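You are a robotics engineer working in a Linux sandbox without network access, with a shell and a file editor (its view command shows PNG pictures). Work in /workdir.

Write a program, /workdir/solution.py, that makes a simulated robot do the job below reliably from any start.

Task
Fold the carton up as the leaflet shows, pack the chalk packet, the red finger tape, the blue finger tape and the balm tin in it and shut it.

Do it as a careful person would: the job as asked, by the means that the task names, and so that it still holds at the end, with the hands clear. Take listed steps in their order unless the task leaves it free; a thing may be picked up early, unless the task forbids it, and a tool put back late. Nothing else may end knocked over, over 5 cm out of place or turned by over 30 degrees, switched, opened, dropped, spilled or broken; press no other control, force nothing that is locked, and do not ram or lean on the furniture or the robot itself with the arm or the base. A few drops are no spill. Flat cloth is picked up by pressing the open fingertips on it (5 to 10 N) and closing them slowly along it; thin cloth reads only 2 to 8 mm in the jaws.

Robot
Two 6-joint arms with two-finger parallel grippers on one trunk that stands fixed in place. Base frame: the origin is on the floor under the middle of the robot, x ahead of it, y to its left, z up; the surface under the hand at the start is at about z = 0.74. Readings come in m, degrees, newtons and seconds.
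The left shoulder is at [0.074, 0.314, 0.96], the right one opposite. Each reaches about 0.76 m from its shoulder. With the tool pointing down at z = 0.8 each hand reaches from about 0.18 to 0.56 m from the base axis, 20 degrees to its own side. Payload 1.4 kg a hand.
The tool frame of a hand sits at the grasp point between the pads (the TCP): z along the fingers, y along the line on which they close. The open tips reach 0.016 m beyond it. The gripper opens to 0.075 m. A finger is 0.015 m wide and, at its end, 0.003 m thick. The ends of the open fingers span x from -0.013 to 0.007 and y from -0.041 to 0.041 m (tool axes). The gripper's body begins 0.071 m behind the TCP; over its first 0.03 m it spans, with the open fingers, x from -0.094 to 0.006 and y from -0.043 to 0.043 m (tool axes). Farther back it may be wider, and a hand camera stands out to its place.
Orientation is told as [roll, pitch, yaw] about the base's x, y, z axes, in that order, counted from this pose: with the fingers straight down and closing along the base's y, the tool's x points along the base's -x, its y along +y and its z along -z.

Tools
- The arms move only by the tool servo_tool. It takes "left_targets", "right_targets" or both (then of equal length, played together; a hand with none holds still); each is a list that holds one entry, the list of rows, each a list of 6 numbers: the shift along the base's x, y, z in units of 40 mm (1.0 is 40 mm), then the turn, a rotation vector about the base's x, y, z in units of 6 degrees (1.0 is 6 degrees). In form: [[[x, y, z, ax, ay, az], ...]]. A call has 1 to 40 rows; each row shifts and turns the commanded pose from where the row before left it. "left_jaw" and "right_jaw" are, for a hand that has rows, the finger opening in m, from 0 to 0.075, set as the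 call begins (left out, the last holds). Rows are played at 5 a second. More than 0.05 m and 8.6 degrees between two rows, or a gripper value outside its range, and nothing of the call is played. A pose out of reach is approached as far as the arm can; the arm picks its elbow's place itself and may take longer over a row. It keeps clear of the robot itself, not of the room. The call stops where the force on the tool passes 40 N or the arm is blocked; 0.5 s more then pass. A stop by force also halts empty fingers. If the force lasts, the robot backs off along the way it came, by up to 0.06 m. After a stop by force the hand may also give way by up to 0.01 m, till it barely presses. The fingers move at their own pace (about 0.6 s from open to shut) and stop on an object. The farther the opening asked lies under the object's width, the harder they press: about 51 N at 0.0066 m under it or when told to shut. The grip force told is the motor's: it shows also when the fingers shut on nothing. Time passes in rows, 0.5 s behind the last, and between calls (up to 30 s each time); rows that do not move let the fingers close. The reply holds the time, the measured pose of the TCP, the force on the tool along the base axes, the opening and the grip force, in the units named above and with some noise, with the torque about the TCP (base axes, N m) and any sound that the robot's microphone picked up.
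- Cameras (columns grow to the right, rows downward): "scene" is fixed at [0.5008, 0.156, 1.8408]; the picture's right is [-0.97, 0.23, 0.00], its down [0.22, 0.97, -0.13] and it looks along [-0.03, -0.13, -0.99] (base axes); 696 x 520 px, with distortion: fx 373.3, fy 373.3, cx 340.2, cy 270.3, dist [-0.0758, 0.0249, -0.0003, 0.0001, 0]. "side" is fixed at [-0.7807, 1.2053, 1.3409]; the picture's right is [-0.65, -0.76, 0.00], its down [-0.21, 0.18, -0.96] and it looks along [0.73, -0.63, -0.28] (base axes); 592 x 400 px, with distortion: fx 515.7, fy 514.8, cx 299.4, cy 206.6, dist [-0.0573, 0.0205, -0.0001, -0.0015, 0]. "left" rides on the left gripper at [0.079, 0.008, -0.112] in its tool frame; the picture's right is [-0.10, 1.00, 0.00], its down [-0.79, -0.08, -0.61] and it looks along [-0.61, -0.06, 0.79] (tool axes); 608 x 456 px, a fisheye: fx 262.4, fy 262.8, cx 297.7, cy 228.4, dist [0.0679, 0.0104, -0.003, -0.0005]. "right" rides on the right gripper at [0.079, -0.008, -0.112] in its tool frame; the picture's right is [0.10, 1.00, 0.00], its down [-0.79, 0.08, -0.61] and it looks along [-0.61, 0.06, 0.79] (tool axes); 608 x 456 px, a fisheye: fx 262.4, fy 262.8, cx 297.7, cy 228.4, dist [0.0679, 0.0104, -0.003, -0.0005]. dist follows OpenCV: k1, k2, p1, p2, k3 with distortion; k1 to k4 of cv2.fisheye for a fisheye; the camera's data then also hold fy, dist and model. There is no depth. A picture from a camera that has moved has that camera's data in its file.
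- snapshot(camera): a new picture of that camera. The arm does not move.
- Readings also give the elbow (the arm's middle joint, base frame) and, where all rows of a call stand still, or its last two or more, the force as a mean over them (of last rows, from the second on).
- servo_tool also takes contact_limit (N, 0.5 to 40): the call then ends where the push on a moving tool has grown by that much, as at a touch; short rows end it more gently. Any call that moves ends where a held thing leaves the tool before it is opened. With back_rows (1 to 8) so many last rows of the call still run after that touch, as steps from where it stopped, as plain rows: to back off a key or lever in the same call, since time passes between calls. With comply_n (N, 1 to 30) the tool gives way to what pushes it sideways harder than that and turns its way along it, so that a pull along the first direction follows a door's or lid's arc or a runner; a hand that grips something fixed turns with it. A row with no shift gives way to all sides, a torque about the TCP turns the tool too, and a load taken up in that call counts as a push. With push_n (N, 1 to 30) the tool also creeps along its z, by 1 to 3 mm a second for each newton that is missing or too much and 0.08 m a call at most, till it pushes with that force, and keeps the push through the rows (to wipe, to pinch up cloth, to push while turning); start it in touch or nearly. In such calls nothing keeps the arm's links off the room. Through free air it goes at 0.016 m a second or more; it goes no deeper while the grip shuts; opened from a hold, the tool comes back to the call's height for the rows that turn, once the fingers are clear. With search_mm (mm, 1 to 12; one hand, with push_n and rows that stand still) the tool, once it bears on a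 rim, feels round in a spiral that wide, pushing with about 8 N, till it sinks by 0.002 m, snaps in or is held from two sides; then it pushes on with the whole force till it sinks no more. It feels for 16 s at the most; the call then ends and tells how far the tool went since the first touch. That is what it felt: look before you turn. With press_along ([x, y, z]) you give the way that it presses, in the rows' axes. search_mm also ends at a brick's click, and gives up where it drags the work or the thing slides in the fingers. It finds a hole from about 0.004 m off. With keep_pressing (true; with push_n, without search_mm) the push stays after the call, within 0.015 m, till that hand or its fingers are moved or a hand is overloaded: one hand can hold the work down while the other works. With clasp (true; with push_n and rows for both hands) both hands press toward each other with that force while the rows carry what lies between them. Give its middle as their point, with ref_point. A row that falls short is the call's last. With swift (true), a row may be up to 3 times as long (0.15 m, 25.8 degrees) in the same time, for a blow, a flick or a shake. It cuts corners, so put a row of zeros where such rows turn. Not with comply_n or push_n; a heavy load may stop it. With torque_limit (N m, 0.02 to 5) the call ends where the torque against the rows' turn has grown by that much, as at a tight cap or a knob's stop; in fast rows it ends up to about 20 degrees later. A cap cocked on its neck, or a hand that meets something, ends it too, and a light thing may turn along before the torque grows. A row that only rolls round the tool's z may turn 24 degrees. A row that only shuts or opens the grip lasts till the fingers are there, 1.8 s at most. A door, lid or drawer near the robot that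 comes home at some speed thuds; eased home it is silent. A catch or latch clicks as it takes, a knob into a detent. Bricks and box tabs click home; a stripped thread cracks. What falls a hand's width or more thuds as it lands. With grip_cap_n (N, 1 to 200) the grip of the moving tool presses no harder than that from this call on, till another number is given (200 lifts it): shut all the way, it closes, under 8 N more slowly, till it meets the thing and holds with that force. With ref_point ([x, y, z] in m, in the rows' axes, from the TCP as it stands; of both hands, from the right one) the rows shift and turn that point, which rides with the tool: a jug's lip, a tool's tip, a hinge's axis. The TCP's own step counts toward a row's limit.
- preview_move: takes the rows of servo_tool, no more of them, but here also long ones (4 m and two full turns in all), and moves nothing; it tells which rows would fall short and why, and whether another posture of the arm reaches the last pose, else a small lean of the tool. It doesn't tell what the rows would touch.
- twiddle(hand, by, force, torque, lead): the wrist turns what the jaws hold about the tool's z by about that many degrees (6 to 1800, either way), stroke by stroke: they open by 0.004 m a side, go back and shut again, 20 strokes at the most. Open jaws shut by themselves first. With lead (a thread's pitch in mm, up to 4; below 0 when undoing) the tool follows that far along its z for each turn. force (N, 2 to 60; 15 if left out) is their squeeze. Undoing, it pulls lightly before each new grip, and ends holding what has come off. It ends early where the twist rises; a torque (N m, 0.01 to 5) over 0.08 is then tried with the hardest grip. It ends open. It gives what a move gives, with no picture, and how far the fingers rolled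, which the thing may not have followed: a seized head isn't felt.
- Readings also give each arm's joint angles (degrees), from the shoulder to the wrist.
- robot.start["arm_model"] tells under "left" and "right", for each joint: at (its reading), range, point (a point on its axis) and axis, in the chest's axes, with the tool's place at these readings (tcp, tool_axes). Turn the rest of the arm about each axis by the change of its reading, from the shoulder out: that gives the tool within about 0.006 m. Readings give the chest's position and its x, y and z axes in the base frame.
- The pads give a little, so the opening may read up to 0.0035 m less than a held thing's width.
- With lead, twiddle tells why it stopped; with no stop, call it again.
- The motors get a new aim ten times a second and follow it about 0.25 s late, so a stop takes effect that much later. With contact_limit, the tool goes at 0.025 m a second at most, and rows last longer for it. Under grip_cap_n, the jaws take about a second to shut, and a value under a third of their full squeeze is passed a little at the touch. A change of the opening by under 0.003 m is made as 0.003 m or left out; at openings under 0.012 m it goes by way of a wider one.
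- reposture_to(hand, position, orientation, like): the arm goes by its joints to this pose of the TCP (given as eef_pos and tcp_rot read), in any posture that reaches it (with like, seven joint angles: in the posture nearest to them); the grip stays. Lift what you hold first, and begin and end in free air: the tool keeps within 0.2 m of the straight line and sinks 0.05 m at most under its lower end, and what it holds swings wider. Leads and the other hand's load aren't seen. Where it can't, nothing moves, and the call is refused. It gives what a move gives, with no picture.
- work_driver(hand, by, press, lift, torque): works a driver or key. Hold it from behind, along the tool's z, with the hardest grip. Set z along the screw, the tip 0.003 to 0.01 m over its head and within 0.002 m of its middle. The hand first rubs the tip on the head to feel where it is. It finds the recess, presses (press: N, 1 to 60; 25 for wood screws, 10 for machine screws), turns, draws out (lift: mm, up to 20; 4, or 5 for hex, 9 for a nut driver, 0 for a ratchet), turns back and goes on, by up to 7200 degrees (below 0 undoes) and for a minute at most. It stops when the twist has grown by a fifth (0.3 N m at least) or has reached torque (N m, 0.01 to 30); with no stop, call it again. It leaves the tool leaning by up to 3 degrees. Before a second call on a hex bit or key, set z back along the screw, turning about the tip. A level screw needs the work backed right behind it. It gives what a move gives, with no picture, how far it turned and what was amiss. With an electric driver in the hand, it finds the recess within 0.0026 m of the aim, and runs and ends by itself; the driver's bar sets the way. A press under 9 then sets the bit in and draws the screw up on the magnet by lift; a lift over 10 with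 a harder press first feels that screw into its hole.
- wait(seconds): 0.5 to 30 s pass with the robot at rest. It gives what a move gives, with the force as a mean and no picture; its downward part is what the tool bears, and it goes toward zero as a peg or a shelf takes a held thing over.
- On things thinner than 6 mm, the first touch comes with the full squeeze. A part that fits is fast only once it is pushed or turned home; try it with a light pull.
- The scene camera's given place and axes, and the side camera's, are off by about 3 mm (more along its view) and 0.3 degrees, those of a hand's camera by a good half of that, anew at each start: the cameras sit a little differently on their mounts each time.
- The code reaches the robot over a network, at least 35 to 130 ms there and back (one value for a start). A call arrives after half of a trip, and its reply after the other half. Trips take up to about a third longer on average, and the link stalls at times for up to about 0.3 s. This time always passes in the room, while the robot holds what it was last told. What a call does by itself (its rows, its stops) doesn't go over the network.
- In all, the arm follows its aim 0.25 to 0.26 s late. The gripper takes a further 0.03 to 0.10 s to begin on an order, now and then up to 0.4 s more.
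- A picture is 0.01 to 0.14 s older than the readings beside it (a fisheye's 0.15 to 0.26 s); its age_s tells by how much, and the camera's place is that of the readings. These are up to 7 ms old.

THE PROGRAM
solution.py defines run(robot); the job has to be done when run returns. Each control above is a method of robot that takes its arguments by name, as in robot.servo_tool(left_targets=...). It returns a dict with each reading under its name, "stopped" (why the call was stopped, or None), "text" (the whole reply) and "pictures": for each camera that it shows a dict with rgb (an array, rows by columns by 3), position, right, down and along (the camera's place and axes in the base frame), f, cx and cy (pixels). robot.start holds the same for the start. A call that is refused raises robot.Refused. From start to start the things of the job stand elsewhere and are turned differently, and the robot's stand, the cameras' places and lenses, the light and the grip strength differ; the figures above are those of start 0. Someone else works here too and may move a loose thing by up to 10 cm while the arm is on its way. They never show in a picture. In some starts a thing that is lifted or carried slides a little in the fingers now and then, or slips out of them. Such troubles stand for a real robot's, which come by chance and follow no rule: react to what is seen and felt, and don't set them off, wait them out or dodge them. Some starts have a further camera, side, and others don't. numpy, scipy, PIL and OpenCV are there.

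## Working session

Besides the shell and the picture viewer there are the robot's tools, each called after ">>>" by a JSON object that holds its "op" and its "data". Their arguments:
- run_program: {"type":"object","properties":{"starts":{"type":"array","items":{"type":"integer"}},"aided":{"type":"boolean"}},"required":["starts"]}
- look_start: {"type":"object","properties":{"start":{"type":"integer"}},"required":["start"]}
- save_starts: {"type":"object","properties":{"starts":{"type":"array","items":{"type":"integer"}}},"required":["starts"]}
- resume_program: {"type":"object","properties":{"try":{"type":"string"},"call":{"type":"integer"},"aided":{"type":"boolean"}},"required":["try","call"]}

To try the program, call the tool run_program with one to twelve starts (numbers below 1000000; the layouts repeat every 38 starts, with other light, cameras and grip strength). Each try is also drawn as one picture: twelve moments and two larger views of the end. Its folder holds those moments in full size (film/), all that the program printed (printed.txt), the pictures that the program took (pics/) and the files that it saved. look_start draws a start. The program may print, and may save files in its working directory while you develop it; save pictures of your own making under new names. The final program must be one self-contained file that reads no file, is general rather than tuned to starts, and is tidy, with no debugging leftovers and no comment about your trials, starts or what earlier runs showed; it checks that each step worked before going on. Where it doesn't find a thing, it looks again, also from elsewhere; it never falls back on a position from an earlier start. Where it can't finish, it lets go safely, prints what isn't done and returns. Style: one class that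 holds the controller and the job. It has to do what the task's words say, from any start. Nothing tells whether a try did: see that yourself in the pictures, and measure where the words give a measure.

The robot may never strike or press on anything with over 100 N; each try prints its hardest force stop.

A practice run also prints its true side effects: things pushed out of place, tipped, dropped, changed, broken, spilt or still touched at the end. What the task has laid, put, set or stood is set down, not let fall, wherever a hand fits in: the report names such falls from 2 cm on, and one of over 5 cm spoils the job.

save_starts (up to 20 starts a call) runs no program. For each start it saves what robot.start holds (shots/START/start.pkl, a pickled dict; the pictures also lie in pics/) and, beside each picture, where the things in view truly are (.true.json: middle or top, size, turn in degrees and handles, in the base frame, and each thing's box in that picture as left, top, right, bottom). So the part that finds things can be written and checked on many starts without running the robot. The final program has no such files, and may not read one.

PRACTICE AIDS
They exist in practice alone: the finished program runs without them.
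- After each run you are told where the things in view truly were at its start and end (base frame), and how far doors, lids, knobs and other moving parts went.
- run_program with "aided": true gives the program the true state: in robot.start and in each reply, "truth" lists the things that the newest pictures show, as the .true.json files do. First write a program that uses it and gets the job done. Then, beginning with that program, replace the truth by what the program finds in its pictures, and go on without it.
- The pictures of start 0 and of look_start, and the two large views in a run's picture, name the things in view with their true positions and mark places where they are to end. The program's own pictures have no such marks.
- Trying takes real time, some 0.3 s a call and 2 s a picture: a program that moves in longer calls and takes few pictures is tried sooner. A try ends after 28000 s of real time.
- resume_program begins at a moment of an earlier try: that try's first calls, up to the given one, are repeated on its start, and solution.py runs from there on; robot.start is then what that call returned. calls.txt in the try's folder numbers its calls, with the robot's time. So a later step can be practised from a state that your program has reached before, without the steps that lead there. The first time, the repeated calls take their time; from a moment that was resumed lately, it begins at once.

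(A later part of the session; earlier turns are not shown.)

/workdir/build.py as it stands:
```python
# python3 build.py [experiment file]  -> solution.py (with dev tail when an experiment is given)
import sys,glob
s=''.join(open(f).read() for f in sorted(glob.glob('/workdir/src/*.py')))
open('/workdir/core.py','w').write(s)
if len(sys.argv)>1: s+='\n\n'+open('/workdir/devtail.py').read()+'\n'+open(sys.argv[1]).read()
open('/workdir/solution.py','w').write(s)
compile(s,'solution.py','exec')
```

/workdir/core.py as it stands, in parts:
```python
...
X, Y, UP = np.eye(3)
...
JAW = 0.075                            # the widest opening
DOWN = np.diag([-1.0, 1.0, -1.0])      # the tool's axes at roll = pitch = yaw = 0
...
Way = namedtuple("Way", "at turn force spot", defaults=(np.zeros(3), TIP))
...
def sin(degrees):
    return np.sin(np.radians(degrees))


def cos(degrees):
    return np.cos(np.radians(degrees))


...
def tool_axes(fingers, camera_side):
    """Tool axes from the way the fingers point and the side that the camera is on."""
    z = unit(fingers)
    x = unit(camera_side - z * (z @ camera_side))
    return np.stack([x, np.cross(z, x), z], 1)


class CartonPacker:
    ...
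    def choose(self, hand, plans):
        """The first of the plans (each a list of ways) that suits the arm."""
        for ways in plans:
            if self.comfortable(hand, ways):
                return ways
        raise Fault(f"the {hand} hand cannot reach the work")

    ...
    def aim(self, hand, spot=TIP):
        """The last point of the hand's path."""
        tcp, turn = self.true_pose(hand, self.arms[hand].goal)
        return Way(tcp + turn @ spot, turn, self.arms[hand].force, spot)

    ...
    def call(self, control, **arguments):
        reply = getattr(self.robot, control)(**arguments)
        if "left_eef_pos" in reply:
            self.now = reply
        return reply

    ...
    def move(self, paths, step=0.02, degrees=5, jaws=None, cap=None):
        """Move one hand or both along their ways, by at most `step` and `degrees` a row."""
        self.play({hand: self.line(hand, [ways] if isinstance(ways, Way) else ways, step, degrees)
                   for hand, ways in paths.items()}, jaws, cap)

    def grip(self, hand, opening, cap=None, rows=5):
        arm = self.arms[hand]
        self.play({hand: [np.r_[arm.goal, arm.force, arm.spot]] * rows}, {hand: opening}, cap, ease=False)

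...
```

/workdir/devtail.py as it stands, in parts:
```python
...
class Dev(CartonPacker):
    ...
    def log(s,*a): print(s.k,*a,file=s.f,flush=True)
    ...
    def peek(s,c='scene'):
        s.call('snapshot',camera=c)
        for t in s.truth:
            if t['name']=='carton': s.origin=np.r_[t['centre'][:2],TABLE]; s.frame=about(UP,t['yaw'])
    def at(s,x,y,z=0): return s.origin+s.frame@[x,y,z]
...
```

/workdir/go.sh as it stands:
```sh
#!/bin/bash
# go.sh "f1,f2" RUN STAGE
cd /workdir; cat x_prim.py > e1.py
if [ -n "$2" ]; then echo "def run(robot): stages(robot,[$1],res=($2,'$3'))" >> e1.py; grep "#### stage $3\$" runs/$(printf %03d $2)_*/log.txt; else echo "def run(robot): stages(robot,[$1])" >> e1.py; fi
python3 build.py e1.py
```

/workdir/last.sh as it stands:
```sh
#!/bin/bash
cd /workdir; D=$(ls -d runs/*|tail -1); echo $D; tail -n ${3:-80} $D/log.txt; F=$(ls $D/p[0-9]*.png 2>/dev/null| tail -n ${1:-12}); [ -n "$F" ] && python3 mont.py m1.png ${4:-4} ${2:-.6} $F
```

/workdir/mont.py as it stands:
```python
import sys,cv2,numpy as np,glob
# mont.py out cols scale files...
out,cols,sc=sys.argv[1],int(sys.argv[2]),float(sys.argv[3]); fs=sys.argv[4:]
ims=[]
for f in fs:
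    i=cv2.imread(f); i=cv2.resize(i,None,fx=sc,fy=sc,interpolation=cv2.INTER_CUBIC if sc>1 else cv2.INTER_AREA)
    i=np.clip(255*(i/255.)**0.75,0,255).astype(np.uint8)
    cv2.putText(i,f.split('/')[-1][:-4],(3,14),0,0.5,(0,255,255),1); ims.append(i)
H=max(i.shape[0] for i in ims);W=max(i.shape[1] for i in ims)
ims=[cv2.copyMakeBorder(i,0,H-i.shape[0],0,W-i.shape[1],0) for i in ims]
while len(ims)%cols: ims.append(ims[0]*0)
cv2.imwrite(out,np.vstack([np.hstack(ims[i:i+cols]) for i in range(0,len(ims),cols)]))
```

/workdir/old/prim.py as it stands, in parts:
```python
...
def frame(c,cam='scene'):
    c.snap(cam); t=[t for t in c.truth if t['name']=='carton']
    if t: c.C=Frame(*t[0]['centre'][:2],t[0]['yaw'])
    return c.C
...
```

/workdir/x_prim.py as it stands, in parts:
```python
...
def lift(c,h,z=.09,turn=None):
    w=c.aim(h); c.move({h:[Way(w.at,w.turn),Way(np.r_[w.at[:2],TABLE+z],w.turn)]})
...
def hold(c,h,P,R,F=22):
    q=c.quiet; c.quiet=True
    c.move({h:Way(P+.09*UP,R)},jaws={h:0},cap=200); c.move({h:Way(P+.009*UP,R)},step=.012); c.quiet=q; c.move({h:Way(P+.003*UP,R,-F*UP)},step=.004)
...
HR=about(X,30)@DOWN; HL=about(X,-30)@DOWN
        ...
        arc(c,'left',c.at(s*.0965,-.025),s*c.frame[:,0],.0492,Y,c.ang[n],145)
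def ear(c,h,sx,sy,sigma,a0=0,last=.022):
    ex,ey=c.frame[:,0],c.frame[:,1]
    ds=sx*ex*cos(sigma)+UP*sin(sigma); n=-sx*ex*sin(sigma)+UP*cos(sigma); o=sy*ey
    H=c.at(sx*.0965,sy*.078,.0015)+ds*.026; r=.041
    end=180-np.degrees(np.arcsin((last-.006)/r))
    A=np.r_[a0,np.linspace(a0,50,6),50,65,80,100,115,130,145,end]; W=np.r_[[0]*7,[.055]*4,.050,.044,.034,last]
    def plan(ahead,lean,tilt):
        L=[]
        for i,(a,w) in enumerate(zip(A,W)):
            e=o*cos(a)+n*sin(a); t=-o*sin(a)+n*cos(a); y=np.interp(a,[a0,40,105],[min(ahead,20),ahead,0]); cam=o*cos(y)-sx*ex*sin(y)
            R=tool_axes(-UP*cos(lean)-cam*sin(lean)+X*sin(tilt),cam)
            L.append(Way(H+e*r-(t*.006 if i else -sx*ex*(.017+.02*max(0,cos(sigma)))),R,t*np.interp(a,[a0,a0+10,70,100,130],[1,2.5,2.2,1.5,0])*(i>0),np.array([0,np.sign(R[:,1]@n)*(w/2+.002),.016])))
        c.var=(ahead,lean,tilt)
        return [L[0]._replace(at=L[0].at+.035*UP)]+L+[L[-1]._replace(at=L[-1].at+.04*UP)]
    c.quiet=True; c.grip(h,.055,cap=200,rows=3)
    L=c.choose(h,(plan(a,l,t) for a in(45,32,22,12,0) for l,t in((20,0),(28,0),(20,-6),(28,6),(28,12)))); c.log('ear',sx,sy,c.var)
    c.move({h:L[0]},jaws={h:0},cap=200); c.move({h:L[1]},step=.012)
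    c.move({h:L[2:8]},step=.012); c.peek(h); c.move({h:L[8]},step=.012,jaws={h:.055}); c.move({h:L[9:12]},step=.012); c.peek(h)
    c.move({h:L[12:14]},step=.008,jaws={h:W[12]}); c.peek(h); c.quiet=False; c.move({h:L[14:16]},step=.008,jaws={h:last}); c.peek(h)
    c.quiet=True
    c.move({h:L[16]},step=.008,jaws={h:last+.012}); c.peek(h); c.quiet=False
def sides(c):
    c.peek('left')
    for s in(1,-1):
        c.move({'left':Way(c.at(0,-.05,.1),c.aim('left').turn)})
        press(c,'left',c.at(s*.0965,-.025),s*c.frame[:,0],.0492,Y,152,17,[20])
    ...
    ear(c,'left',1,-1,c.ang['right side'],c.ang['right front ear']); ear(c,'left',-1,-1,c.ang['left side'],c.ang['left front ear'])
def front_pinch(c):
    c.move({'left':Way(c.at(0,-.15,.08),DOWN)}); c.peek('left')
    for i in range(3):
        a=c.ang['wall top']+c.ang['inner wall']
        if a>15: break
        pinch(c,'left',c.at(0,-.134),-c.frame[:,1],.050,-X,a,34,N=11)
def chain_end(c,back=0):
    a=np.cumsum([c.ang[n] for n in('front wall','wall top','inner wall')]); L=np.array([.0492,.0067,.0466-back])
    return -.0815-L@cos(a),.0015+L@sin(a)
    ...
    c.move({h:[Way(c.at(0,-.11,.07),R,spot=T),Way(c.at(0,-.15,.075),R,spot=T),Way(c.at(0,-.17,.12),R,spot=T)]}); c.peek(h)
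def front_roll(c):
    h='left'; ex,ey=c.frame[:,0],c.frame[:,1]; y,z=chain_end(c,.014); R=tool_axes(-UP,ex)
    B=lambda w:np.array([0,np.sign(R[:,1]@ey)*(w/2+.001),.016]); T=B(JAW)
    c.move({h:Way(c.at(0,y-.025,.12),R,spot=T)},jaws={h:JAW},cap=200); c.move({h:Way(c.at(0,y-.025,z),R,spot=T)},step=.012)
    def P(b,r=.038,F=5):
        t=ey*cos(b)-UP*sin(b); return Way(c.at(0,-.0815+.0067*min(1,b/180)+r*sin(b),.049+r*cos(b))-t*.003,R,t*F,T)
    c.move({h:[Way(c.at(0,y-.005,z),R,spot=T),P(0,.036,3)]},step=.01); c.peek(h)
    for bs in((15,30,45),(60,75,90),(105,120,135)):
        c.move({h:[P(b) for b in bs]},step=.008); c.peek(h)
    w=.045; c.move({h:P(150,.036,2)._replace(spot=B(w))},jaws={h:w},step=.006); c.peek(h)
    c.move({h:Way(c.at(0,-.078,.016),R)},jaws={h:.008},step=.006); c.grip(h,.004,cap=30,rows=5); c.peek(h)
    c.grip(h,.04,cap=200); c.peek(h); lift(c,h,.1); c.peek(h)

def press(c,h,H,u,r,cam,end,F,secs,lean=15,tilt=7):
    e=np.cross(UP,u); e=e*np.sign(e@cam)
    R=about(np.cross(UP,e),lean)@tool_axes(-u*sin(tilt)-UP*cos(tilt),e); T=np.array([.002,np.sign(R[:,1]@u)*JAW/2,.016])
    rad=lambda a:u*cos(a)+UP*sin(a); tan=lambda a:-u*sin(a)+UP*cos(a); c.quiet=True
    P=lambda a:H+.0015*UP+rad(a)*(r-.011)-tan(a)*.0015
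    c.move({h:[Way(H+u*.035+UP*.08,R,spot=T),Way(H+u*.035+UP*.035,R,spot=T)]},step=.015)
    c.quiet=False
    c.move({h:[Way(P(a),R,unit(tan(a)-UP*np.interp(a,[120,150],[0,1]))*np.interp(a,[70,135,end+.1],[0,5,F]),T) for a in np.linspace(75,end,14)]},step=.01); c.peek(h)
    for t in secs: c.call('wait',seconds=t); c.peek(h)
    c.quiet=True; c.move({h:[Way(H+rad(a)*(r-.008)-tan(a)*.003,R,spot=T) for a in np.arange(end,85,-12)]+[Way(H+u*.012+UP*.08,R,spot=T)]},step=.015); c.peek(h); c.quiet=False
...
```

```bash
cd /workdir
python3 - <<'E'
s=open('x_prim.py').read()
a=s.index('def ear('); b=s.index('def sides')
s=s[:a]+'''def ear1(c,h,sx,sy,a0):
    out,o=sx*c.frame[:,0],sy*c.frame[:,1]; H=c.at(sx*.0965,sy*.078,.012); r=.047
    def plan(ahead,lean,tilt):
        L=[]
        for i,a in enumerate(np.r_[a0-17,a0-3,np.linspace(a0+5,85,10),60,30]):
            e=o*cos(a)-out*sin(a); t=-o*sin(a)-out*cos(a); y=np.interp(a,[0,50],[0,ahead]); cam=o*cos(y)-out*sin(y); f=-o*sin(y)-out*cos(y)
            R=tool_axes(-UP-cam*np.tan(np.radians(lean))+f*np.tan(np.radians(tilt)),cam)
            L.append(Way(H+e*r-t*np.interp(a-y,[0,60],[.0015,.007])+UP*.008*np.clip(a/60,0,1),R,t*2*(1<i<12),np.array([0,-np.sign(R[:,1]@f)*.03,.016])))
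        c.var=(ahead,lean,tilt)
        return [L[0]._replace(at=L[0].at+.05*UP)]+L+[L[-1]._replace(at=L[-1].at+.045*UP)]
    c.quiet=True; c.grip(h,.06,cap=200,rows=3)
    L=c.choose(h,(plan(a,l,t) for a in(35,20,5) for l,t in((20,8),(28,8),(28,3)))); c.log('ear1',sx,sy,c.var)
    c.move({h:L[0]}); c.move({h:L[1]},step=.012); c.move({h:L[2:7]},step=.012); c.peek(h); c.move({h:L[7:13]},step=.012); c.peek(h); c.move({h:L[13:]},step=.012); c.peek(h)
def ear2(c,h,sx,sy,a0,last):
    out,o=sx*c.frame[:,0],sy*c.frame[:,1]; H=c.at(sx*.0975,sy*.078,.027); r=.041
    end=180-np.degrees(np.arcsin((last-.006)/r))
    A=np.r_[a0-25,a0,65,80,100,115,130,145,end]; W=np.r_[[.055]*5,.050,.044,.034,last]
    def plan(ahead,lean,tilt):
        L=[]
        for i,(a,w) in enumerate(zip(A,W)):
            e=o*cos(a)-out*sin(a); t=-o*sin(a)-out*cos(a); y=np.interp(a,[40,105],[ahead,0]); cam=o*cos(y)-out*sin(y)
            R=tool_axes(-UP*cos(lean)-cam*sin(lean)+X*sin(tilt),cam)
            L.append(Way(H+e*r-t*.006,R,t*np.interp(a,[a0,70,100,130],[0,1.5,1.5,0]),np.array([0,np.sign(R[:,1]@-out)*(w/2+.002),.016])))
        c.var=(ahead,lean,tilt)
        return [L[0]._replace(at=L[0].at+.038*UP)]+L+[L[-1]._replace(at=L[-1].at+.04*UP)]
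    L=c.choose(h,(plan(a,l,t) for a in(30,15,0) for l,t in((20,0),(28,0),(20,-6),(28,6),(28,12)))); c.log('ear2',sx,sy,c.var)
    c.move({h:L[0]},jaws={h:.055}); c.move({h:L[1]},step=.012)
    c.move({h:L[2:6]},step=.012); c.peek(h)
    c.move({h:L[6:8]},step=.008,jaws={h:W[6]}); c.quiet=False; c.move({h:L[8:10]},step=.008,jaws={h:last}); c.peek(h)
    c.quiet=True
    c.move({h:L[10]},step=.008,jaws={h:last+.012}); c.peek(h); c.quiet=False
def ear(c,h,sx,sy,last):
    n=('right' if sx>0 else 'left')+(' back' if sy>0 else ' front')+' ear'
    ear1(c,h,sx,sy,c.ang[n]); ear2(c,h,sx,sy,c.ang[n],last)
def sides(c):
    c.peek('left')
    for s,n in((1,'right side'),(-1,'left side')):
        c.move({'left':Way(c.at(0,-.05,.1),c.aim('left').turn)})
        for F in(12,14,16):
            if c.ang[n]<87.5: press(c,'left',c.at(s*.0965,-.025),s*c.frame[:,0],.0492,Y,150,F,[15])
def back_ears(c):
    lift(c,'right',.09); c.move({'right':Way(c.at(0,.16,.09),tool_axes(-UP,-Y))})
    hold(c,'left',c.at(0,-.05),HL,15); c.peek('right')
    ear(c,'right',1,1,.014); ear(c,'right',-1,1,.014)
def front_ears(c):
    lift(c,'left',.09); c.move({'left':Way(c.at(0,-.16,.09),tool_axes(-UP,Y))}); lift(c,'right',.1)
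    hold(c,'right',c.at(0,.108),HR,24); c.peek('left')
    ear(c,'left',1,-1,.014); ear(c,'left',-1,-1,.014)
'''+s[s.index('def front_pinch'):]
s=s.replace("c.move({'left':Way(c.at(0,-.15,.08),DOWN)}); c.peek('left')","lift(c,'left',.09); c.move({'left':Way(c.at(0,-.15,.09),DOWN)}); c.peek('left')")
open('x_prim.py','w').write(s)
E
./go.sh sides,back_ears,front_ears,front_pinch,front_up,front_roll 27 end
```

```text
107 #### stage end
```

>>> {"op": "resume_program", "data": {"try": "runs/027_start23", "call": 107, "aided": true}}

```text
start 23: the program ran to its end; ended at 508 s after 282 calls; force stops 0; side effects: kit box is still touched; picture: runs/040_start23/film.png
truly, at the start (base frame, m): carton middle [0.348, 0.058, 0.741], turned -174.0 degrees; chalk packet middle [0.317, 0.348, 0.752], turned -179.0 degrees; carton inside top [0.348, 0.057, 0.743], turned -174.0 degrees; finger tape middle [0.357, 0.425, 0.75], turned -7.0 degrees; finger tape middle [0.62, -0.343, 0.75], turned 4.0 degrees; balm tin middle [0.534, -0.228, 0.75], turned 34.0 degrees; carton inner wall middle [0.332, 0.219, 0.741], turned to -0.0 degrees (shut 90.0, open 0.0); carton wall top middle [0.335, 0.192, 0.741], turned to -0.0 degrees (shut 90.0, open 0.0); carton front wall middle [0.338, 0.164, 0.741], turned to -0.0 degrees (shut 90.0, open 0.0); carton left front ear middle [0.458, 0.177, 0.741], turned to -0.0 degrees (shut 90.0, open 0.0); carton right back ear middle [0.238, -0.059, 0.741], turned to 0.0 degrees (shut 90.0, open 0.0); carton right front ear middle [0.217, 0.153, 0.741], turned to -0.0 degrees (shut 90.0, open 0.0); carton right lid wing middle [0.259, -0.162, 0.741], turned to 0.0 degrees (shut 90.0, open 0.0); carton back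 wall middle [0.359, -0.047, 0.741], turned to -0.0 degrees (shut 90.0, open 0.0); carton right side middle [0.228, 0.046, 0.741], turned to 0.0 degrees (shut 90.0, open 0.0); carton lid middle [0.369, -0.148, 0.741], turned to 0.0 degrees (shut 90.0, open 0.0)
truly, at the end (base frame, m): carton middle [0.388, 0.082, 0.741], turned -177.0 degrees; chalk packet middle [0.317, 0.348, 0.752], turned -179.0 degrees; carton inside top [0.388, 0.081, 0.743], turned -177.0 degrees; finger tape middle [0.357, 0.425, 0.75], turned -7.0 degrees; finger tape middle [0.62, -0.343, 0.75], turned 4.0 degrees; balm tin middle [0.534, -0.228, 0.75], turned 34.0 degrees; carton inner wall middle [0.383, 0.175, 0.8], turned to 65.9 degrees (shut 90.0, open 0.0); carton wall top middle [0.382, 0.194, 0.784], turned to 30.0 degrees (shut 90.0, open 0.0); carton right side middle [0.291, 0.077, 0.766], turned to 87.8 degrees (shut 90.0, open 0.0); carton right back ear middle [0.322, -0.005, 0.767], turned to 78.8 degrees (shut 90.0, open 0.0); carton back wall middle [0.394, -0.024, 0.741], turned to 0.0 degrees (shut 90.0, open 0.0); carton front wall middle [0.383, 0.179, 0.761], turned to 51.8 degrees (shut 90.0, open 0.0); carton left back ear middle [0.462, 0.006, 0.767], turned to 87.4 degrees (shut 90.0, open 0.0); carton right front ear middle [0.316, 0.158, 0.767], turned to 87.8 degrees (shut 90.0, open 0.0); carton left side middle [0.486, 0.087, 0.766], turned to 87.8 degrees (shut 90.0, open 0.0); carton left front ear middle [0.452, 0.164, 0.767], turned to 88.9 degrees (shut 90.0, open 0.0)
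truly, parts that move: carton inner wall turns from 90 (shut) to 0 (open) degrees: -0 at the start, -0 to 122.4 on the way, 65.9 at the end; carton wall top turns from 90 (shut) to 0 (open) degrees: -0 at the start, -0 to 57.7 on the way, 30 at the end; carton front wall turns from 90 (shut) to 0 (open) degrees: -0 at the start, -0.1 to 91.7 on the way, 51.8 at the end; carton left front ear turns from 90 (shut) to 0 (open) degrees: -0 at the start, -43.4 to 165 on the way, 88.9 at the end; carton right back ear turns from 90 (shut) to 0 (open) degrees: 0 at the start, -53.8 to 150.2 on the way, 78.8 at the end; carton right front ear turns from 90 (shut) to 0 (open) degrees: -0 at the start, -53.8 to 164.6 on the way, 87.8 at the end; carton right lid wing turns from 90 (shut) to 0 (open) degrees: 0 at the start, 0 to 0.1 on the way, 0.1 at the end; carton back wall turns from 90 (shut) to 0 (open) degrees: -0 at the start, -0 to 2.9 on the way, 0 at the end
```

```bash
cd /workdir && ./last.sh 20 .55 200 5 | sed 's/(\[0.*//' | cut -c1-130
```

```text
runs/040_start23
107 #### stage sides
108     left rs=74 rbe=-1 lbe=-1 rfe=-1 ls=74 
110 l [386. 130. 839.] err [-0.2 -0.6 -0.9] dr [-0.  0.  0.] F [0. 0. 0.] w 74.9 g 0.0
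114 l [329.  99. 765.] err [ 4.5 -2.1  3.3] dr [-0. -1.  0.] F [  3.  -0. -14.] w 74.9 g 0.0
115     left rs=144 rbe=-18 rfe=-18 lbe=-1 ls=74 
117     left rs=153 rbe=-54 rfe=-54 lbe=-1 ls=74 
120     left rs=91 rbe=-27 rfe=-27 lbe=-1 ls=74 
122 l [387. 132. 838.] err [ 0.2  0.1 -2.3] dr [-0.  0.  0.] F [-0.  0.  1.] w 74.9 g 0.1
126 l [464. 112. 767.] err [11.2  0.5  5.5] dr [-1. -2.  0.] F [ -4.  -0. -12.] w 74.9 g 0.0
127     left ls=142 lfe=-14 lbe=-14 rbe=-27 rs=91 
129     left ls=146 lfe=-27 lbe=-27 rbe=-27 rs=91 
132     left ls=87 rbe=-27 lfe=-12 lbe=-12 rs=91 
136 l [459. 113. 765.] err [6.3 1.3 2.6] dr [-1. -2. -0.] F [ -5.  -0. -13.] w 74.9 g 0.4
137     left ls=148 lfe=-30 lbe=-30 rbe=-27 rs=91 
139     left ls=150 lfe=-43 lbe=-41 rbe=-27 rs=91 
142     left ls=90 rbe=-27 lfe=-23 lbe=-21 rs=91 
142 #### stage back_ears
144 r [393.  19. 831.] err [-1.7  2.9  1. ] dr [1. 1. 0.] F [ 0. -0. -2.] w 0.0 g 37.4
146 r [397. -79. 826.] err [-3.4 -1.2 -4.3] dr [-0.  1. -0.] F [ 0. -0.  1.] w 0.0 g 37.0
152 l [380. 132. 741.] err [-5.8  0.3 -1.8] dr [0. 1. 0.] F [ -0.   1. -15.] w 0.0 g 36.8
153     right rs=91 rfe=-27 ls=90 lfe=-23 rbe=-27 
155 ear1 1 1 (35, 20, 8)
162     right rbe=30 rs=91 rfe=-27 ls=90 
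165     right rbe=101 rs=92 rfe=-27 ls=90 lfe=-23 lbe=-21 
168     right rbe=50 rs=91 rfe=-27 ls=90 lfe=-23 
169 ear2 1 1 (30, 20, 0)
176     right rbe=60 rs=92 rfe=-27 ls=90 lfe=-23 
180 r [310.  -3. 768.] err [  2.1 -40.6   0.6] dr [-8. -0. -3.] F [-0.  6. -6.] w 14.4 g 0.1
181     right rbe=149 rs=94 rfe=-27 ls=90 lfe=-23 
184     right rbe=79 rs=86 rfe=-27 ls=90 lfe=-23 
186 ear1 -1 1 (35, 28, 3)
193     right lbe=30 rs=86 rfe=-27 ls=90 
196     right lbe=100 rbe=79 ls=83 rs=86 rfe=-27 lfe=-23 
199     right lbe=50 rs=86 rfe=-27 ls=82 lfe=-23 
200 ear2 -1 1 (30, 28, 0)
207     right lbe=111 ls=83 rs=86 rfe=-27 lfe=-23 
211 r [472.  41. 765.] err [-1.9 -6.6 -1.7] dr [-1. -0. -0.] F [-0.  0.  1.] w 13.4 g 0.1
212     right lbe=165 ls=88 rs=86 rfe=-27 lfe=-23 rbe=79 
215     right lbe=88 ls=83 rs=86 rfe=-27 lfe=-23 rbe=79 
215 #### stage front_ears
217 l [387. 131. 830.] err [ 1.6 -0.9  0.1] dr [-1.  0.  1.] F [-1. -0. -2.] w 0.0 g 37.4
219 l [376. 242. 828.] err [-3.3  0.7 -2. ] dr [-0.  0.  0.] F [-0. -0.  2.] w 0.0 g 37.0
221 r [483.  46. 835.] err [ 0.1 -2.  -4.7] dr [-1. -0. -0.] F [-0. -0.  2.] w 25.6 g 0.1
227 r [388. -26. 743.] err [-6.1  0.4 -0.2] dr [1. 1. 0.] F [ -1.  -0. -26.] w 0.0 g 41.6
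228     left rbe=79 lbe=88 rfe=-27 rs=86 
230 ear1 1 -1 (35, 20, 8)
237     left rfe=29 rbe=79 lbe=88 rs=86 
240     left bw=1 rfe=93 rbe=79 lbe=88 rs=88 lfe=-23 
243     left rfe=46 rbe=79 lbe=88 rs=84 
244 ear2 1 -1 (30, 20, 0)
251     left rfe=108 rbe=79 lbe=88 rs=92 
255 l [306. 122. 764.] err [ 3.7  5.9 -2.5] dr [ 2. -1.  0.] F [-1. -1.  2.] w 14.1 g 0.9
256     left rfe=165 rs=88 rbe=79 lbe=88 
259     left rfe=88 rbe=79 rs=83 lbe=87 
261 ear1 -1 -1 (35, 20, 8)
268     left lfe=35 rbe=79 lbe=87 rfe=88 ls=87 
271     left bw=3 lfe=97 rbe=79 lbe=87 rfe=88 ls=85 
274     left lfe=48 rbe=79 lbe=87 rfe=88 ls=82 
275 ear2 -1 -1 (30, 20, 0)
282     left lfe=112 rbe=79 ls=86 lbe=87 
286 l [471. 131. 767.] err [ 1.   5.5 -0.2] dr [ 2. -0.  0.] F [ 0. -1.  0.] w 13.8 g 1.0
287     left lfe=165 ls=88 rbe=79 lbe=87 
290     left lfe=91 ls=84 rbe=79 lbe=87 
290 #### stage front_pinch
292 l [479. 130. 827.] err [ 1.1  4.  -2.7] dr [1. 0. 0.] F [-0. -1.  1.] w 25.9 g 0.1
294 l [376. 232. 828.] err [-4.6  0.4 -1.8] dr [ 0.  1. -0.] F [ 0. -0.  1.] w 25.9 g 0.1
295     left rbe=79 lbe=87 rfe=88 lfe=91 
313 pinch a0=0 N=11 F=3 P=25 w0=66.9,66.9 | 12 w65.0 g6.7 | 23 w58.2 g8.5 | 34 w43.8 g14.7
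314     left iw=8 rbe=79 wt=4 lbe=87 rfe=88 lfe=91 
332 pinch a0=12 N=11 F=3 P=25 w0=67.8,67.5 | 12 w62.7 g10.5 | 23 w56.6 g8.3 | 34 w46.7 g13.6
333     left iw=13 rbe=79 wt=6 lbe=87 rfe=88 lfe=91 
333 #### stage front_up
335 r [393. -24. 842.] err [-0.5  1.7  1.9] dr [ 1.  1. -0.] F [ 0.  1. -3.] w 0.0 g 41.9
341 r [374.  71. 743.] err [-4.3 -0.9  0.2] dr [-0.  0.  0.] F [ -0.  -1. -21.] w 0.0 g 42.4
342     left iw=13 wt=6 rs=83 rbe=79 lbe=87 rfe=88 lfe=91 ls=84 
344 l [379. 276. 799.] err [ 0.8  0.7 -1. ] dr [1. 0. 0.] F [0. 0. 1.] w 74.9 g 0.1
346 l [373. 274. 743.] err [-5.  -1.1 -2.5] dr [-0.  0.  0.] F [-0.  0.  1.] w 74.9 g 0.2
348 l [375. 247. 746.] err [-4.6 -4.4  0.9] dr [-1.  1.  0.] F [ 0. -1.  0.] w 74.9 g 0.5
349     left iw=15 wt=8 fw=2 rs=83 rbe=79 rfe=88 lbe=87 lfe=91 ls=84 
351 l [375. 220. 786.] err [-5.2 -3.1  5.5] dr [-1.  1.  1.] F [ 0. -4. -1.] w 74.9 g 1.3
352     left iw=28 wt=18 fw=25 rs=83 rbe=79 rfe=88 lbe=87 lfe=91 ls=84 
354 l [380. 186. 808.] err [-2.1 -6.1  3. ] dr [-2.  1.  0.] F [ 0. -2.  0.] w 74.9 g 0.7
355     left iw=24 wt=15 fw=59 rs=83 rbe=79 lbe=87 rfe=88 lfe=91 ls=84 
357 l [383. 144. 810.] err [-2.1 -1.8  2.7] dr [-1.  0.  0.] F [ 0. -4. -2.] w 74.9 g 0.7
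358     left iw=25 wt=17 rs=83 rbe=79 fw=91 lbe=87 rfe=96 ls=84 lfe=98 
360 l [381. 251. 861.] err [ 1.7 -1.1  0.7] dr [-0. -0. -0.] F [-0.  0. -0.] w 74.9 g 0.0
361     left rs=83 rbe=79 iw=16 lbe=87 rfe=88 ls=84 fw=45 lfe=91 wt=8 
361 #### stage front_roll
363 l [385. 238. 860.] err [ 5.7 -0.7  0.2] dr [-0. -1. -0.] F [-0. -0. -1.] w 74.9 g 0.1
365 l [378. 238. 811.] err [-1.4 -0.7 -1.1] dr [ 0.  1. -0.] F [0. 0. 1.] w 74.9 g 0.0
367 l [386. 159. 826.] err [ 2.1 -7.7  0.8] dr [-1. -0.  0.] F [ 0. -1.  2.] w 74.6 g 0.2
368     left iw=20 wt=11 fw=82 rs=83 rbe=79 lbe=87 lfe=91 rfe=88 ls=84 
370 l [389. 127. 816.] err [  4.2 -10.1  -1.6] dr [-2. -0. -0.] F [ 0. -2. -3.] w 74.6 g 0.0
371     left iw=34 wt=22 fw=92 rs=83 rbe=79 lfe=104 rfe=101 lbe=87 ls=84 
373 l [390. 118. 792.] err [ 3.7 -4.5 -0.1] dr [-1. -1.  0.] F [-0.  1. -6.] w 74.6 g 0.0
374     left wt=51 iw=40 fw=92 lfe=105 rfe=102 rs=83 rbe=79 lbe=87 ls=84 
376 l [386. 134. 761.] err [ 0.4  4.3 -3.9] dr [0. 0. 0.] F [-1.  3. -4.] w 74.9 g 1.1
377     left fw=88 wt=56 iw=89 rfe=89 lfe=89 rs=86 rbe=79 lbe=87 ls=86 
379 l [387. 133. 761.] err [ 1.8 -3.9  1.9] dr [-1.  0. -0.] F [-0.  2. -3.] w 45.1 g 0.6
380     left iw=94 fw=88 wt=52 rfe=89 lfe=89 rs=86 rbe=79 lbe=87 ls=86 
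382 l [385. 159. 759.] err [ 1.2 -0.9  3.1] dr [ 0. -0. -0.] F [ 0. -0. -1.] w 8.6 g 25.4
383 l [385. 159. 759.] err [ 1.4 -1.   3.3] dr [ 0. -0.  0.] F [ 0. -0. -1.] w 8.3 g 38.7
384     left iw=122 fw=91 wt=58 rfe=90 lfe=90 rs=88 rbe=79 lbe=87 ls=88 
385 l [387. 152. 758.] err [ 3.1 -7.7  2.1] dr [-1. -0. -0.] F [ 0.  1. -1.] w 40.3 g 0.3
386     left iw=101 fw=87 wt=44 lfe=89 rfe=89 rs=88 rbe=79 lbe=87 ls=88 
388 l [385. 156. 842.] err [ 1.2 -4.   2.4] dr [-1.  0.  0.] F [ 0.  0. -2.] w 40.3 g 0.0
389     left iw=66 wt=30 rs=88 rbe=79 fw=52 lbe=87 rfe=88 ls=88 lfe=89 
389 #### stage end
```

View /workdir/m1.png

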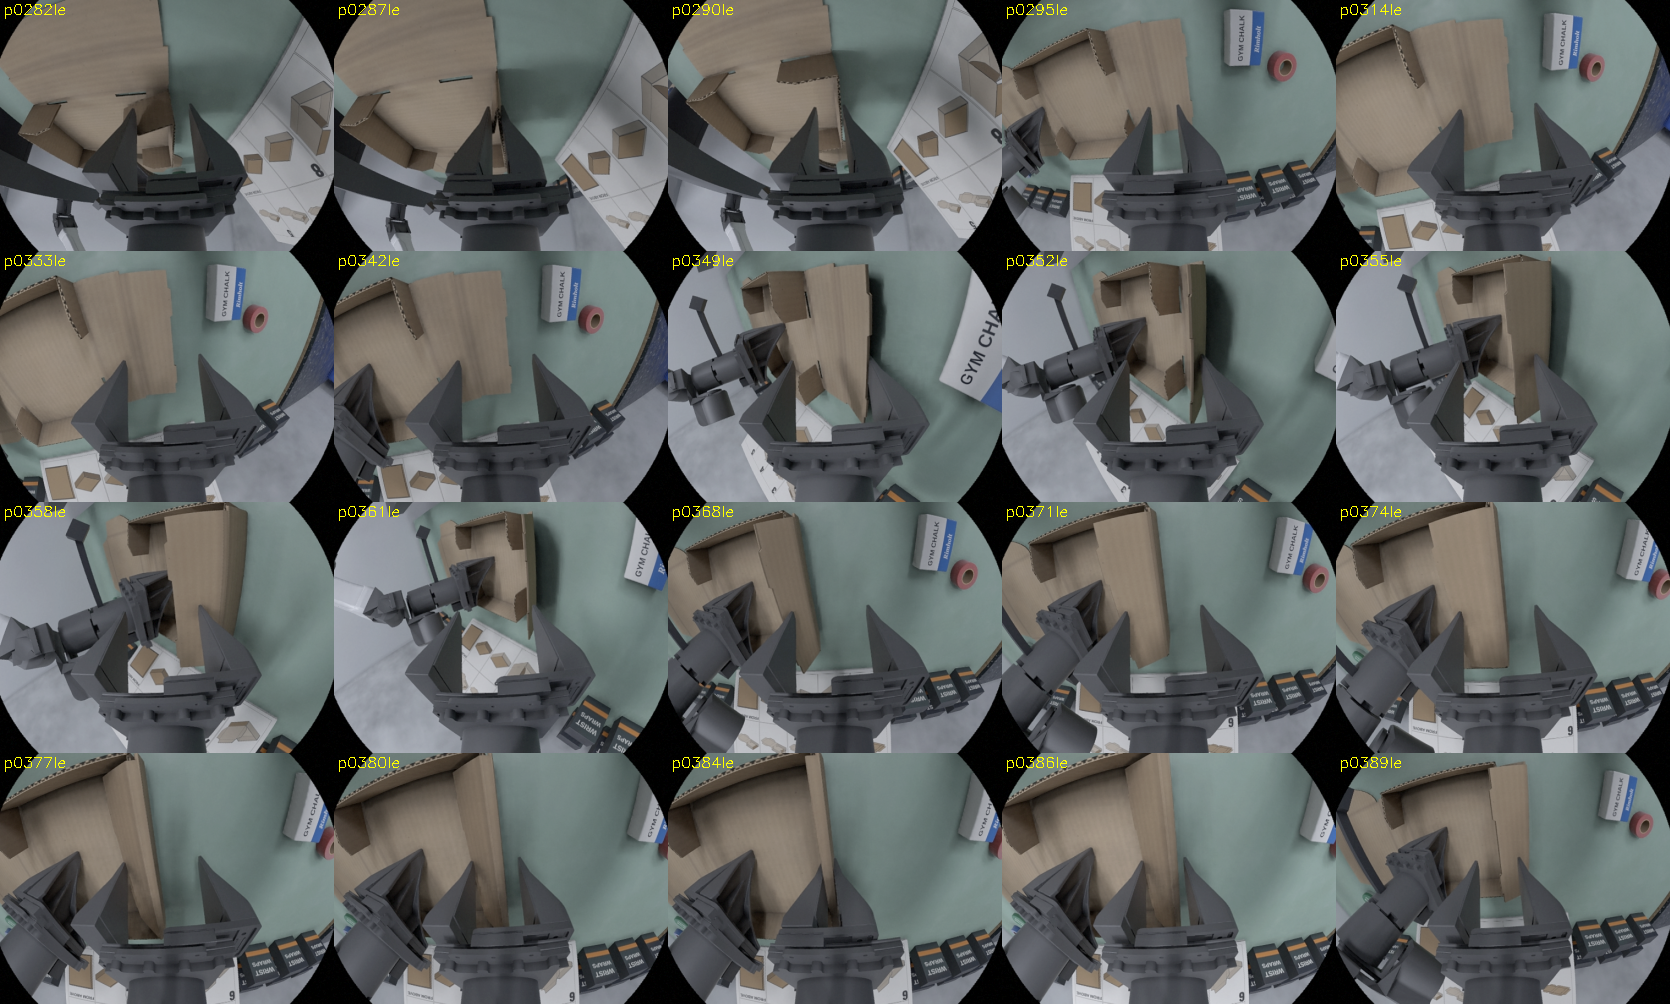

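```bash
cd /workdir
python3 - <<'E'
s=open('x_prim.py').read()
a=s.index('def front_roll'); b=s.index('def press(')
s=s[:a]+'''def front_roll(c):
    h='left'; ex,ey=c.frame[:,0],c.frame[:,1]; y,z=chain_end(c,.014); R=tool_axes(-UP,ex); x=-.025
    B=lambda w:np.array([0,np.sign(R[:,1]@ey)*(w/2+.001),.016]); T=B(JAW); c.quiet=True
    c.move({h:Way(c.at(x,y-.025,.12),R,spot=T)},jaws={h:JAW},cap=200); c.move({h:Way(c.at(x,y-.025,z),R,spot=T)},step=.012)
    def P(b,r=.036,F=5):
        t=ey*cos(b)-UP*sin(b); return Way(c.at(x,-.0815+.0067*min(1,b/180)+r*sin(b),.049+r*cos(b))-t*.003,R,t*F,T)
    c.move({h:[Way(c.at(x,y-.005,z),R,spot=T),P(0,.036,3)]},step=.01)
    for bs in((15,30,45),(60,75,90),(105,120,135)):
        c.move({h:[P(b) for b in bs]},step=.008); c.peek(h)
    w=.045; c.move({h:P(150,.036,2)._replace(spot=B(w))},jaws={h:w},step=.006)
    c.quiet=False; c.move({h:Way(c.at(x,-.078,.016),tool_axes(-UP+ex*.2,ex))},jaws={h:.009},step=.006); c.grip(h,.009,rows=3); c.peek(h)
def top(c):
    h='right'; ex,ey=c.frame[:,0],c.frame[:,1]; lift(c,h,.09); R=tool_axes(-UP*cos(25)-ex*sin(25),ey)
    c.move({h:[Way(c.at(.07,.03,.09),R),Way(c.at(.07,-.076,.075),R)]}); c.move({h:Way(c.at(.07,-.076,.058),R)},step=.005); c.peek(h)
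    for F in(10,18,25,31):
        c.move({h:Way(c.at(.07,-.076,.054),R,-F*UP)}); c.peek('left')
    c.call('wait',seconds=5); c.peek('left'); lift(c,h,.09); c.peek(h); c.grip('left',.03); c.peek('left'); lift(c,'left',.1); c.peek('left')
'''+s[b:]
open('x_prim.py','w').write(s)
E
./go.sh front_roll,top 40 front_roll
```

```text
361 #### stage front_roll
```

>>> {"op": "resume_program", "data": {"try": "runs/040_start23", "call": 361, "aided": true}}

```text
start 23: the program ran to its end; ended at 508 s after 25 calls; force stops 0; side effects: kit box front is still touched; kit box inner is still touched; picture: runs/041_start23/film.png
truly, at the start (base frame, m): carton middle [0.348, 0.058, 0.741], turned -174.0 degrees; chalk packet middle [0.317, 0.348, 0.752], turned -179.0 degrees; carton inside top [0.348, 0.057, 0.743], turned -174.0 degrees; finger tape middle [0.357, 0.425, 0.75], turned -7.0 degrees; finger tape middle [0.62, -0.343, 0.75], turned 4.0 degrees; balm tin middle [0.534, -0.228, 0.75], turned 34.0 degrees; carton inner wall middle [0.332, 0.219, 0.741], turned to -0.0 degrees (shut 90.0, open 0.0); carton wall top middle [0.335, 0.192, 0.741], turned to -0.0 degrees (shut 90.0, open 0.0); carton front wall middle [0.338, 0.164, 0.741], turned to -0.0 degrees (shut 90.0, open 0.0); carton left front ear middle [0.458, 0.177, 0.741], turned to -0.0 degrees (shut 90.0, open 0.0); carton right back ear middle [0.238, -0.059, 0.741], turned to 0.0 degrees (shut 90.0, open 0.0); carton right front ear middle [0.217, 0.153, 0.741], turned to -0.0 degrees (shut 90.0, open 0.0); carton right lid wing middle [0.259, -0.162, 0.741], turned to 0.0 degrees (shut 90.0, open 0.0); carton back wall middle [0.359, -0.047, 0.741], turned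 to -0.0 degrees (shut 90.0, open 0.0); carton right side middle [0.228, 0.046, 0.741], turned to 0.0 degrees (shut 90.0, open 0.0); carton lid middle [0.369, -0.148, 0.741], turned to 0.0 degrees (shut 90.0, open 0.0)
truly, at the end (base frame, m): carton middle [0.388, 0.082, 0.742], turned -177.0 degrees; chalk packet middle [0.317, 0.348, 0.752], turned -179.0 degrees; carton inside top [0.388, 0.081, 0.743], turned -177.0 degrees; finger tape middle [0.357, 0.425, 0.75], turned -7.0 degrees; finger tape middle [0.62, -0.343, 0.75], turned 4.0 degrees; balm tin middle [0.534, -0.228, 0.75], turned 34.0 degrees; carton inner wall middle [0.384, 0.157, 0.77], turned to 118.6 degrees (shut 90.0, open 0.0); carton front wall middle [0.384, 0.163, 0.766], turned to 90.5 degrees (shut 90.0, open 0.0); carton wall top middle [0.384, 0.16, 0.792], turned to 60.8 degrees (shut 90.0, open 0.0); carton left front ear middle [0.452, 0.164, 0.767], turned to 90.0 degrees (shut 90.0, open 0.0); carton right front ear middle [0.316, 0.157, 0.767], turned to 90.0 degrees (shut 90.0, open 0.0); carton left side middle [0.485, 0.087, 0.766], turned to 88.0 degrees (shut 90.0, open 0.0); carton right side middle [0.291, 0.077, 0.766], turned to 88.0 degrees (shut 90.0, open 0.0); carton right back ear middle [0.322, -0.005, 0.767], turned to 78.8 degrees (shut 90.0, open 0.0); carton left back ear middle [0.462, 0.006, 0.767], turned to 87.4 degrees (shut 90.0, open 0.0); carton back wall middle [0.394, -0.024, 0.742], turned to -0.0 degrees (shut 90.0, open 0.0)
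truly, parts that move: carton inner wall turns from 90 (shut) to 0 (open) degrees: -0 at the start, -0 to 118.6 on the way, 118.6 at the end; carton wall top turns from 90 (shut) to 0 (open) degrees: -0 at the start, -0 to 60.9 on the way, 60.8 at the end; carton front wall turns from 90 (shut) to 0 (open) degrees: -0 at the start, -0.1 to 91.8 on the way, 90.5 at the end; carton left front ear turns from 90 (shut) to 0 (open) degrees: -0 at the start, -43.4 to 165 on the way, 90 at the end; carton right back ear turns from 90 (shut) to 0 (open) degrees: 0 at the start, -53.8 to 150.2 on the way, 78.8 at the end; carton right front ear turns from 90 (shut) to 0 (open) degrees: -0 at the start, -53.8 to 164.6 on the way, 90 at the end; carton right lid wing turns from 90 (shut) to 0 (open) degrees: 0 at the start, 0 to 0.1 on the way, 0.1 at the end; carton back wall turns from 90 (shut) to 0 (open) degrees: -0 at the start, -0 to 2.9 on the way, -0 at the end
```

```bash
cd /workdir && ./last.sh 10 .55 200 5 | sed 's/(\[0.*//' | cut -c1-200
```

```text
runs/041_start23
361 #### stage front_roll
370     left iw=33 wt=22 fw=92 lfe=105 rs=83 rbe=79 lbe=87 rfe=102 ls=84 
373     left wt=51 iw=39 fw=92 lfe=106 rs=83 rbe=79 lbe=87 rfe=103 ls=84 
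376     left wt=37 iw=68 fw=91 lfe=102 rs=84 rbe=79 rfe=100 lbe=87 ls=84 
380 l [411. 163. 761.] err [1.9 2.2 5. ] dr [ 1. -0.  0.] F [-0. -1. -2.] w 9.0 g 5.2
381 l [411. 163. 761.] err [2.  2.  5.3] dr [1. 0. 0.] F [-0. -1. -2.] w 9.0 g 5.1
382     left iw=119 fw=90 wt=61 lfe=90 rs=88 rbe=79 rfe=90 lbe=87 ls=88 
382 #### stage top
384 r [377.  71. 828.] err [-1.1 -0.6 -2.5] dr [-0.  0. -0.] F [ 0. -0.  1.] w 0.0 g 42.6
385 !! SHORT right hand would fall short: row 5, 6, 7, 26, 27, 28, 29, 30 (row 5: the arm would meet the other arm; short by 0.003 m and 4.0 degrees; no clear posture reache
385 EXC [('stages', 346), ('top', 504), ('move', 244), ('play', 329), ('play', 269), ('send', 291)] Fault('a move would fall short')
386     scene iw=119 fw=90 wt=61 lfe=90 rfe=90 ls=88 rs=88 rbe=79 lbe=87 
```

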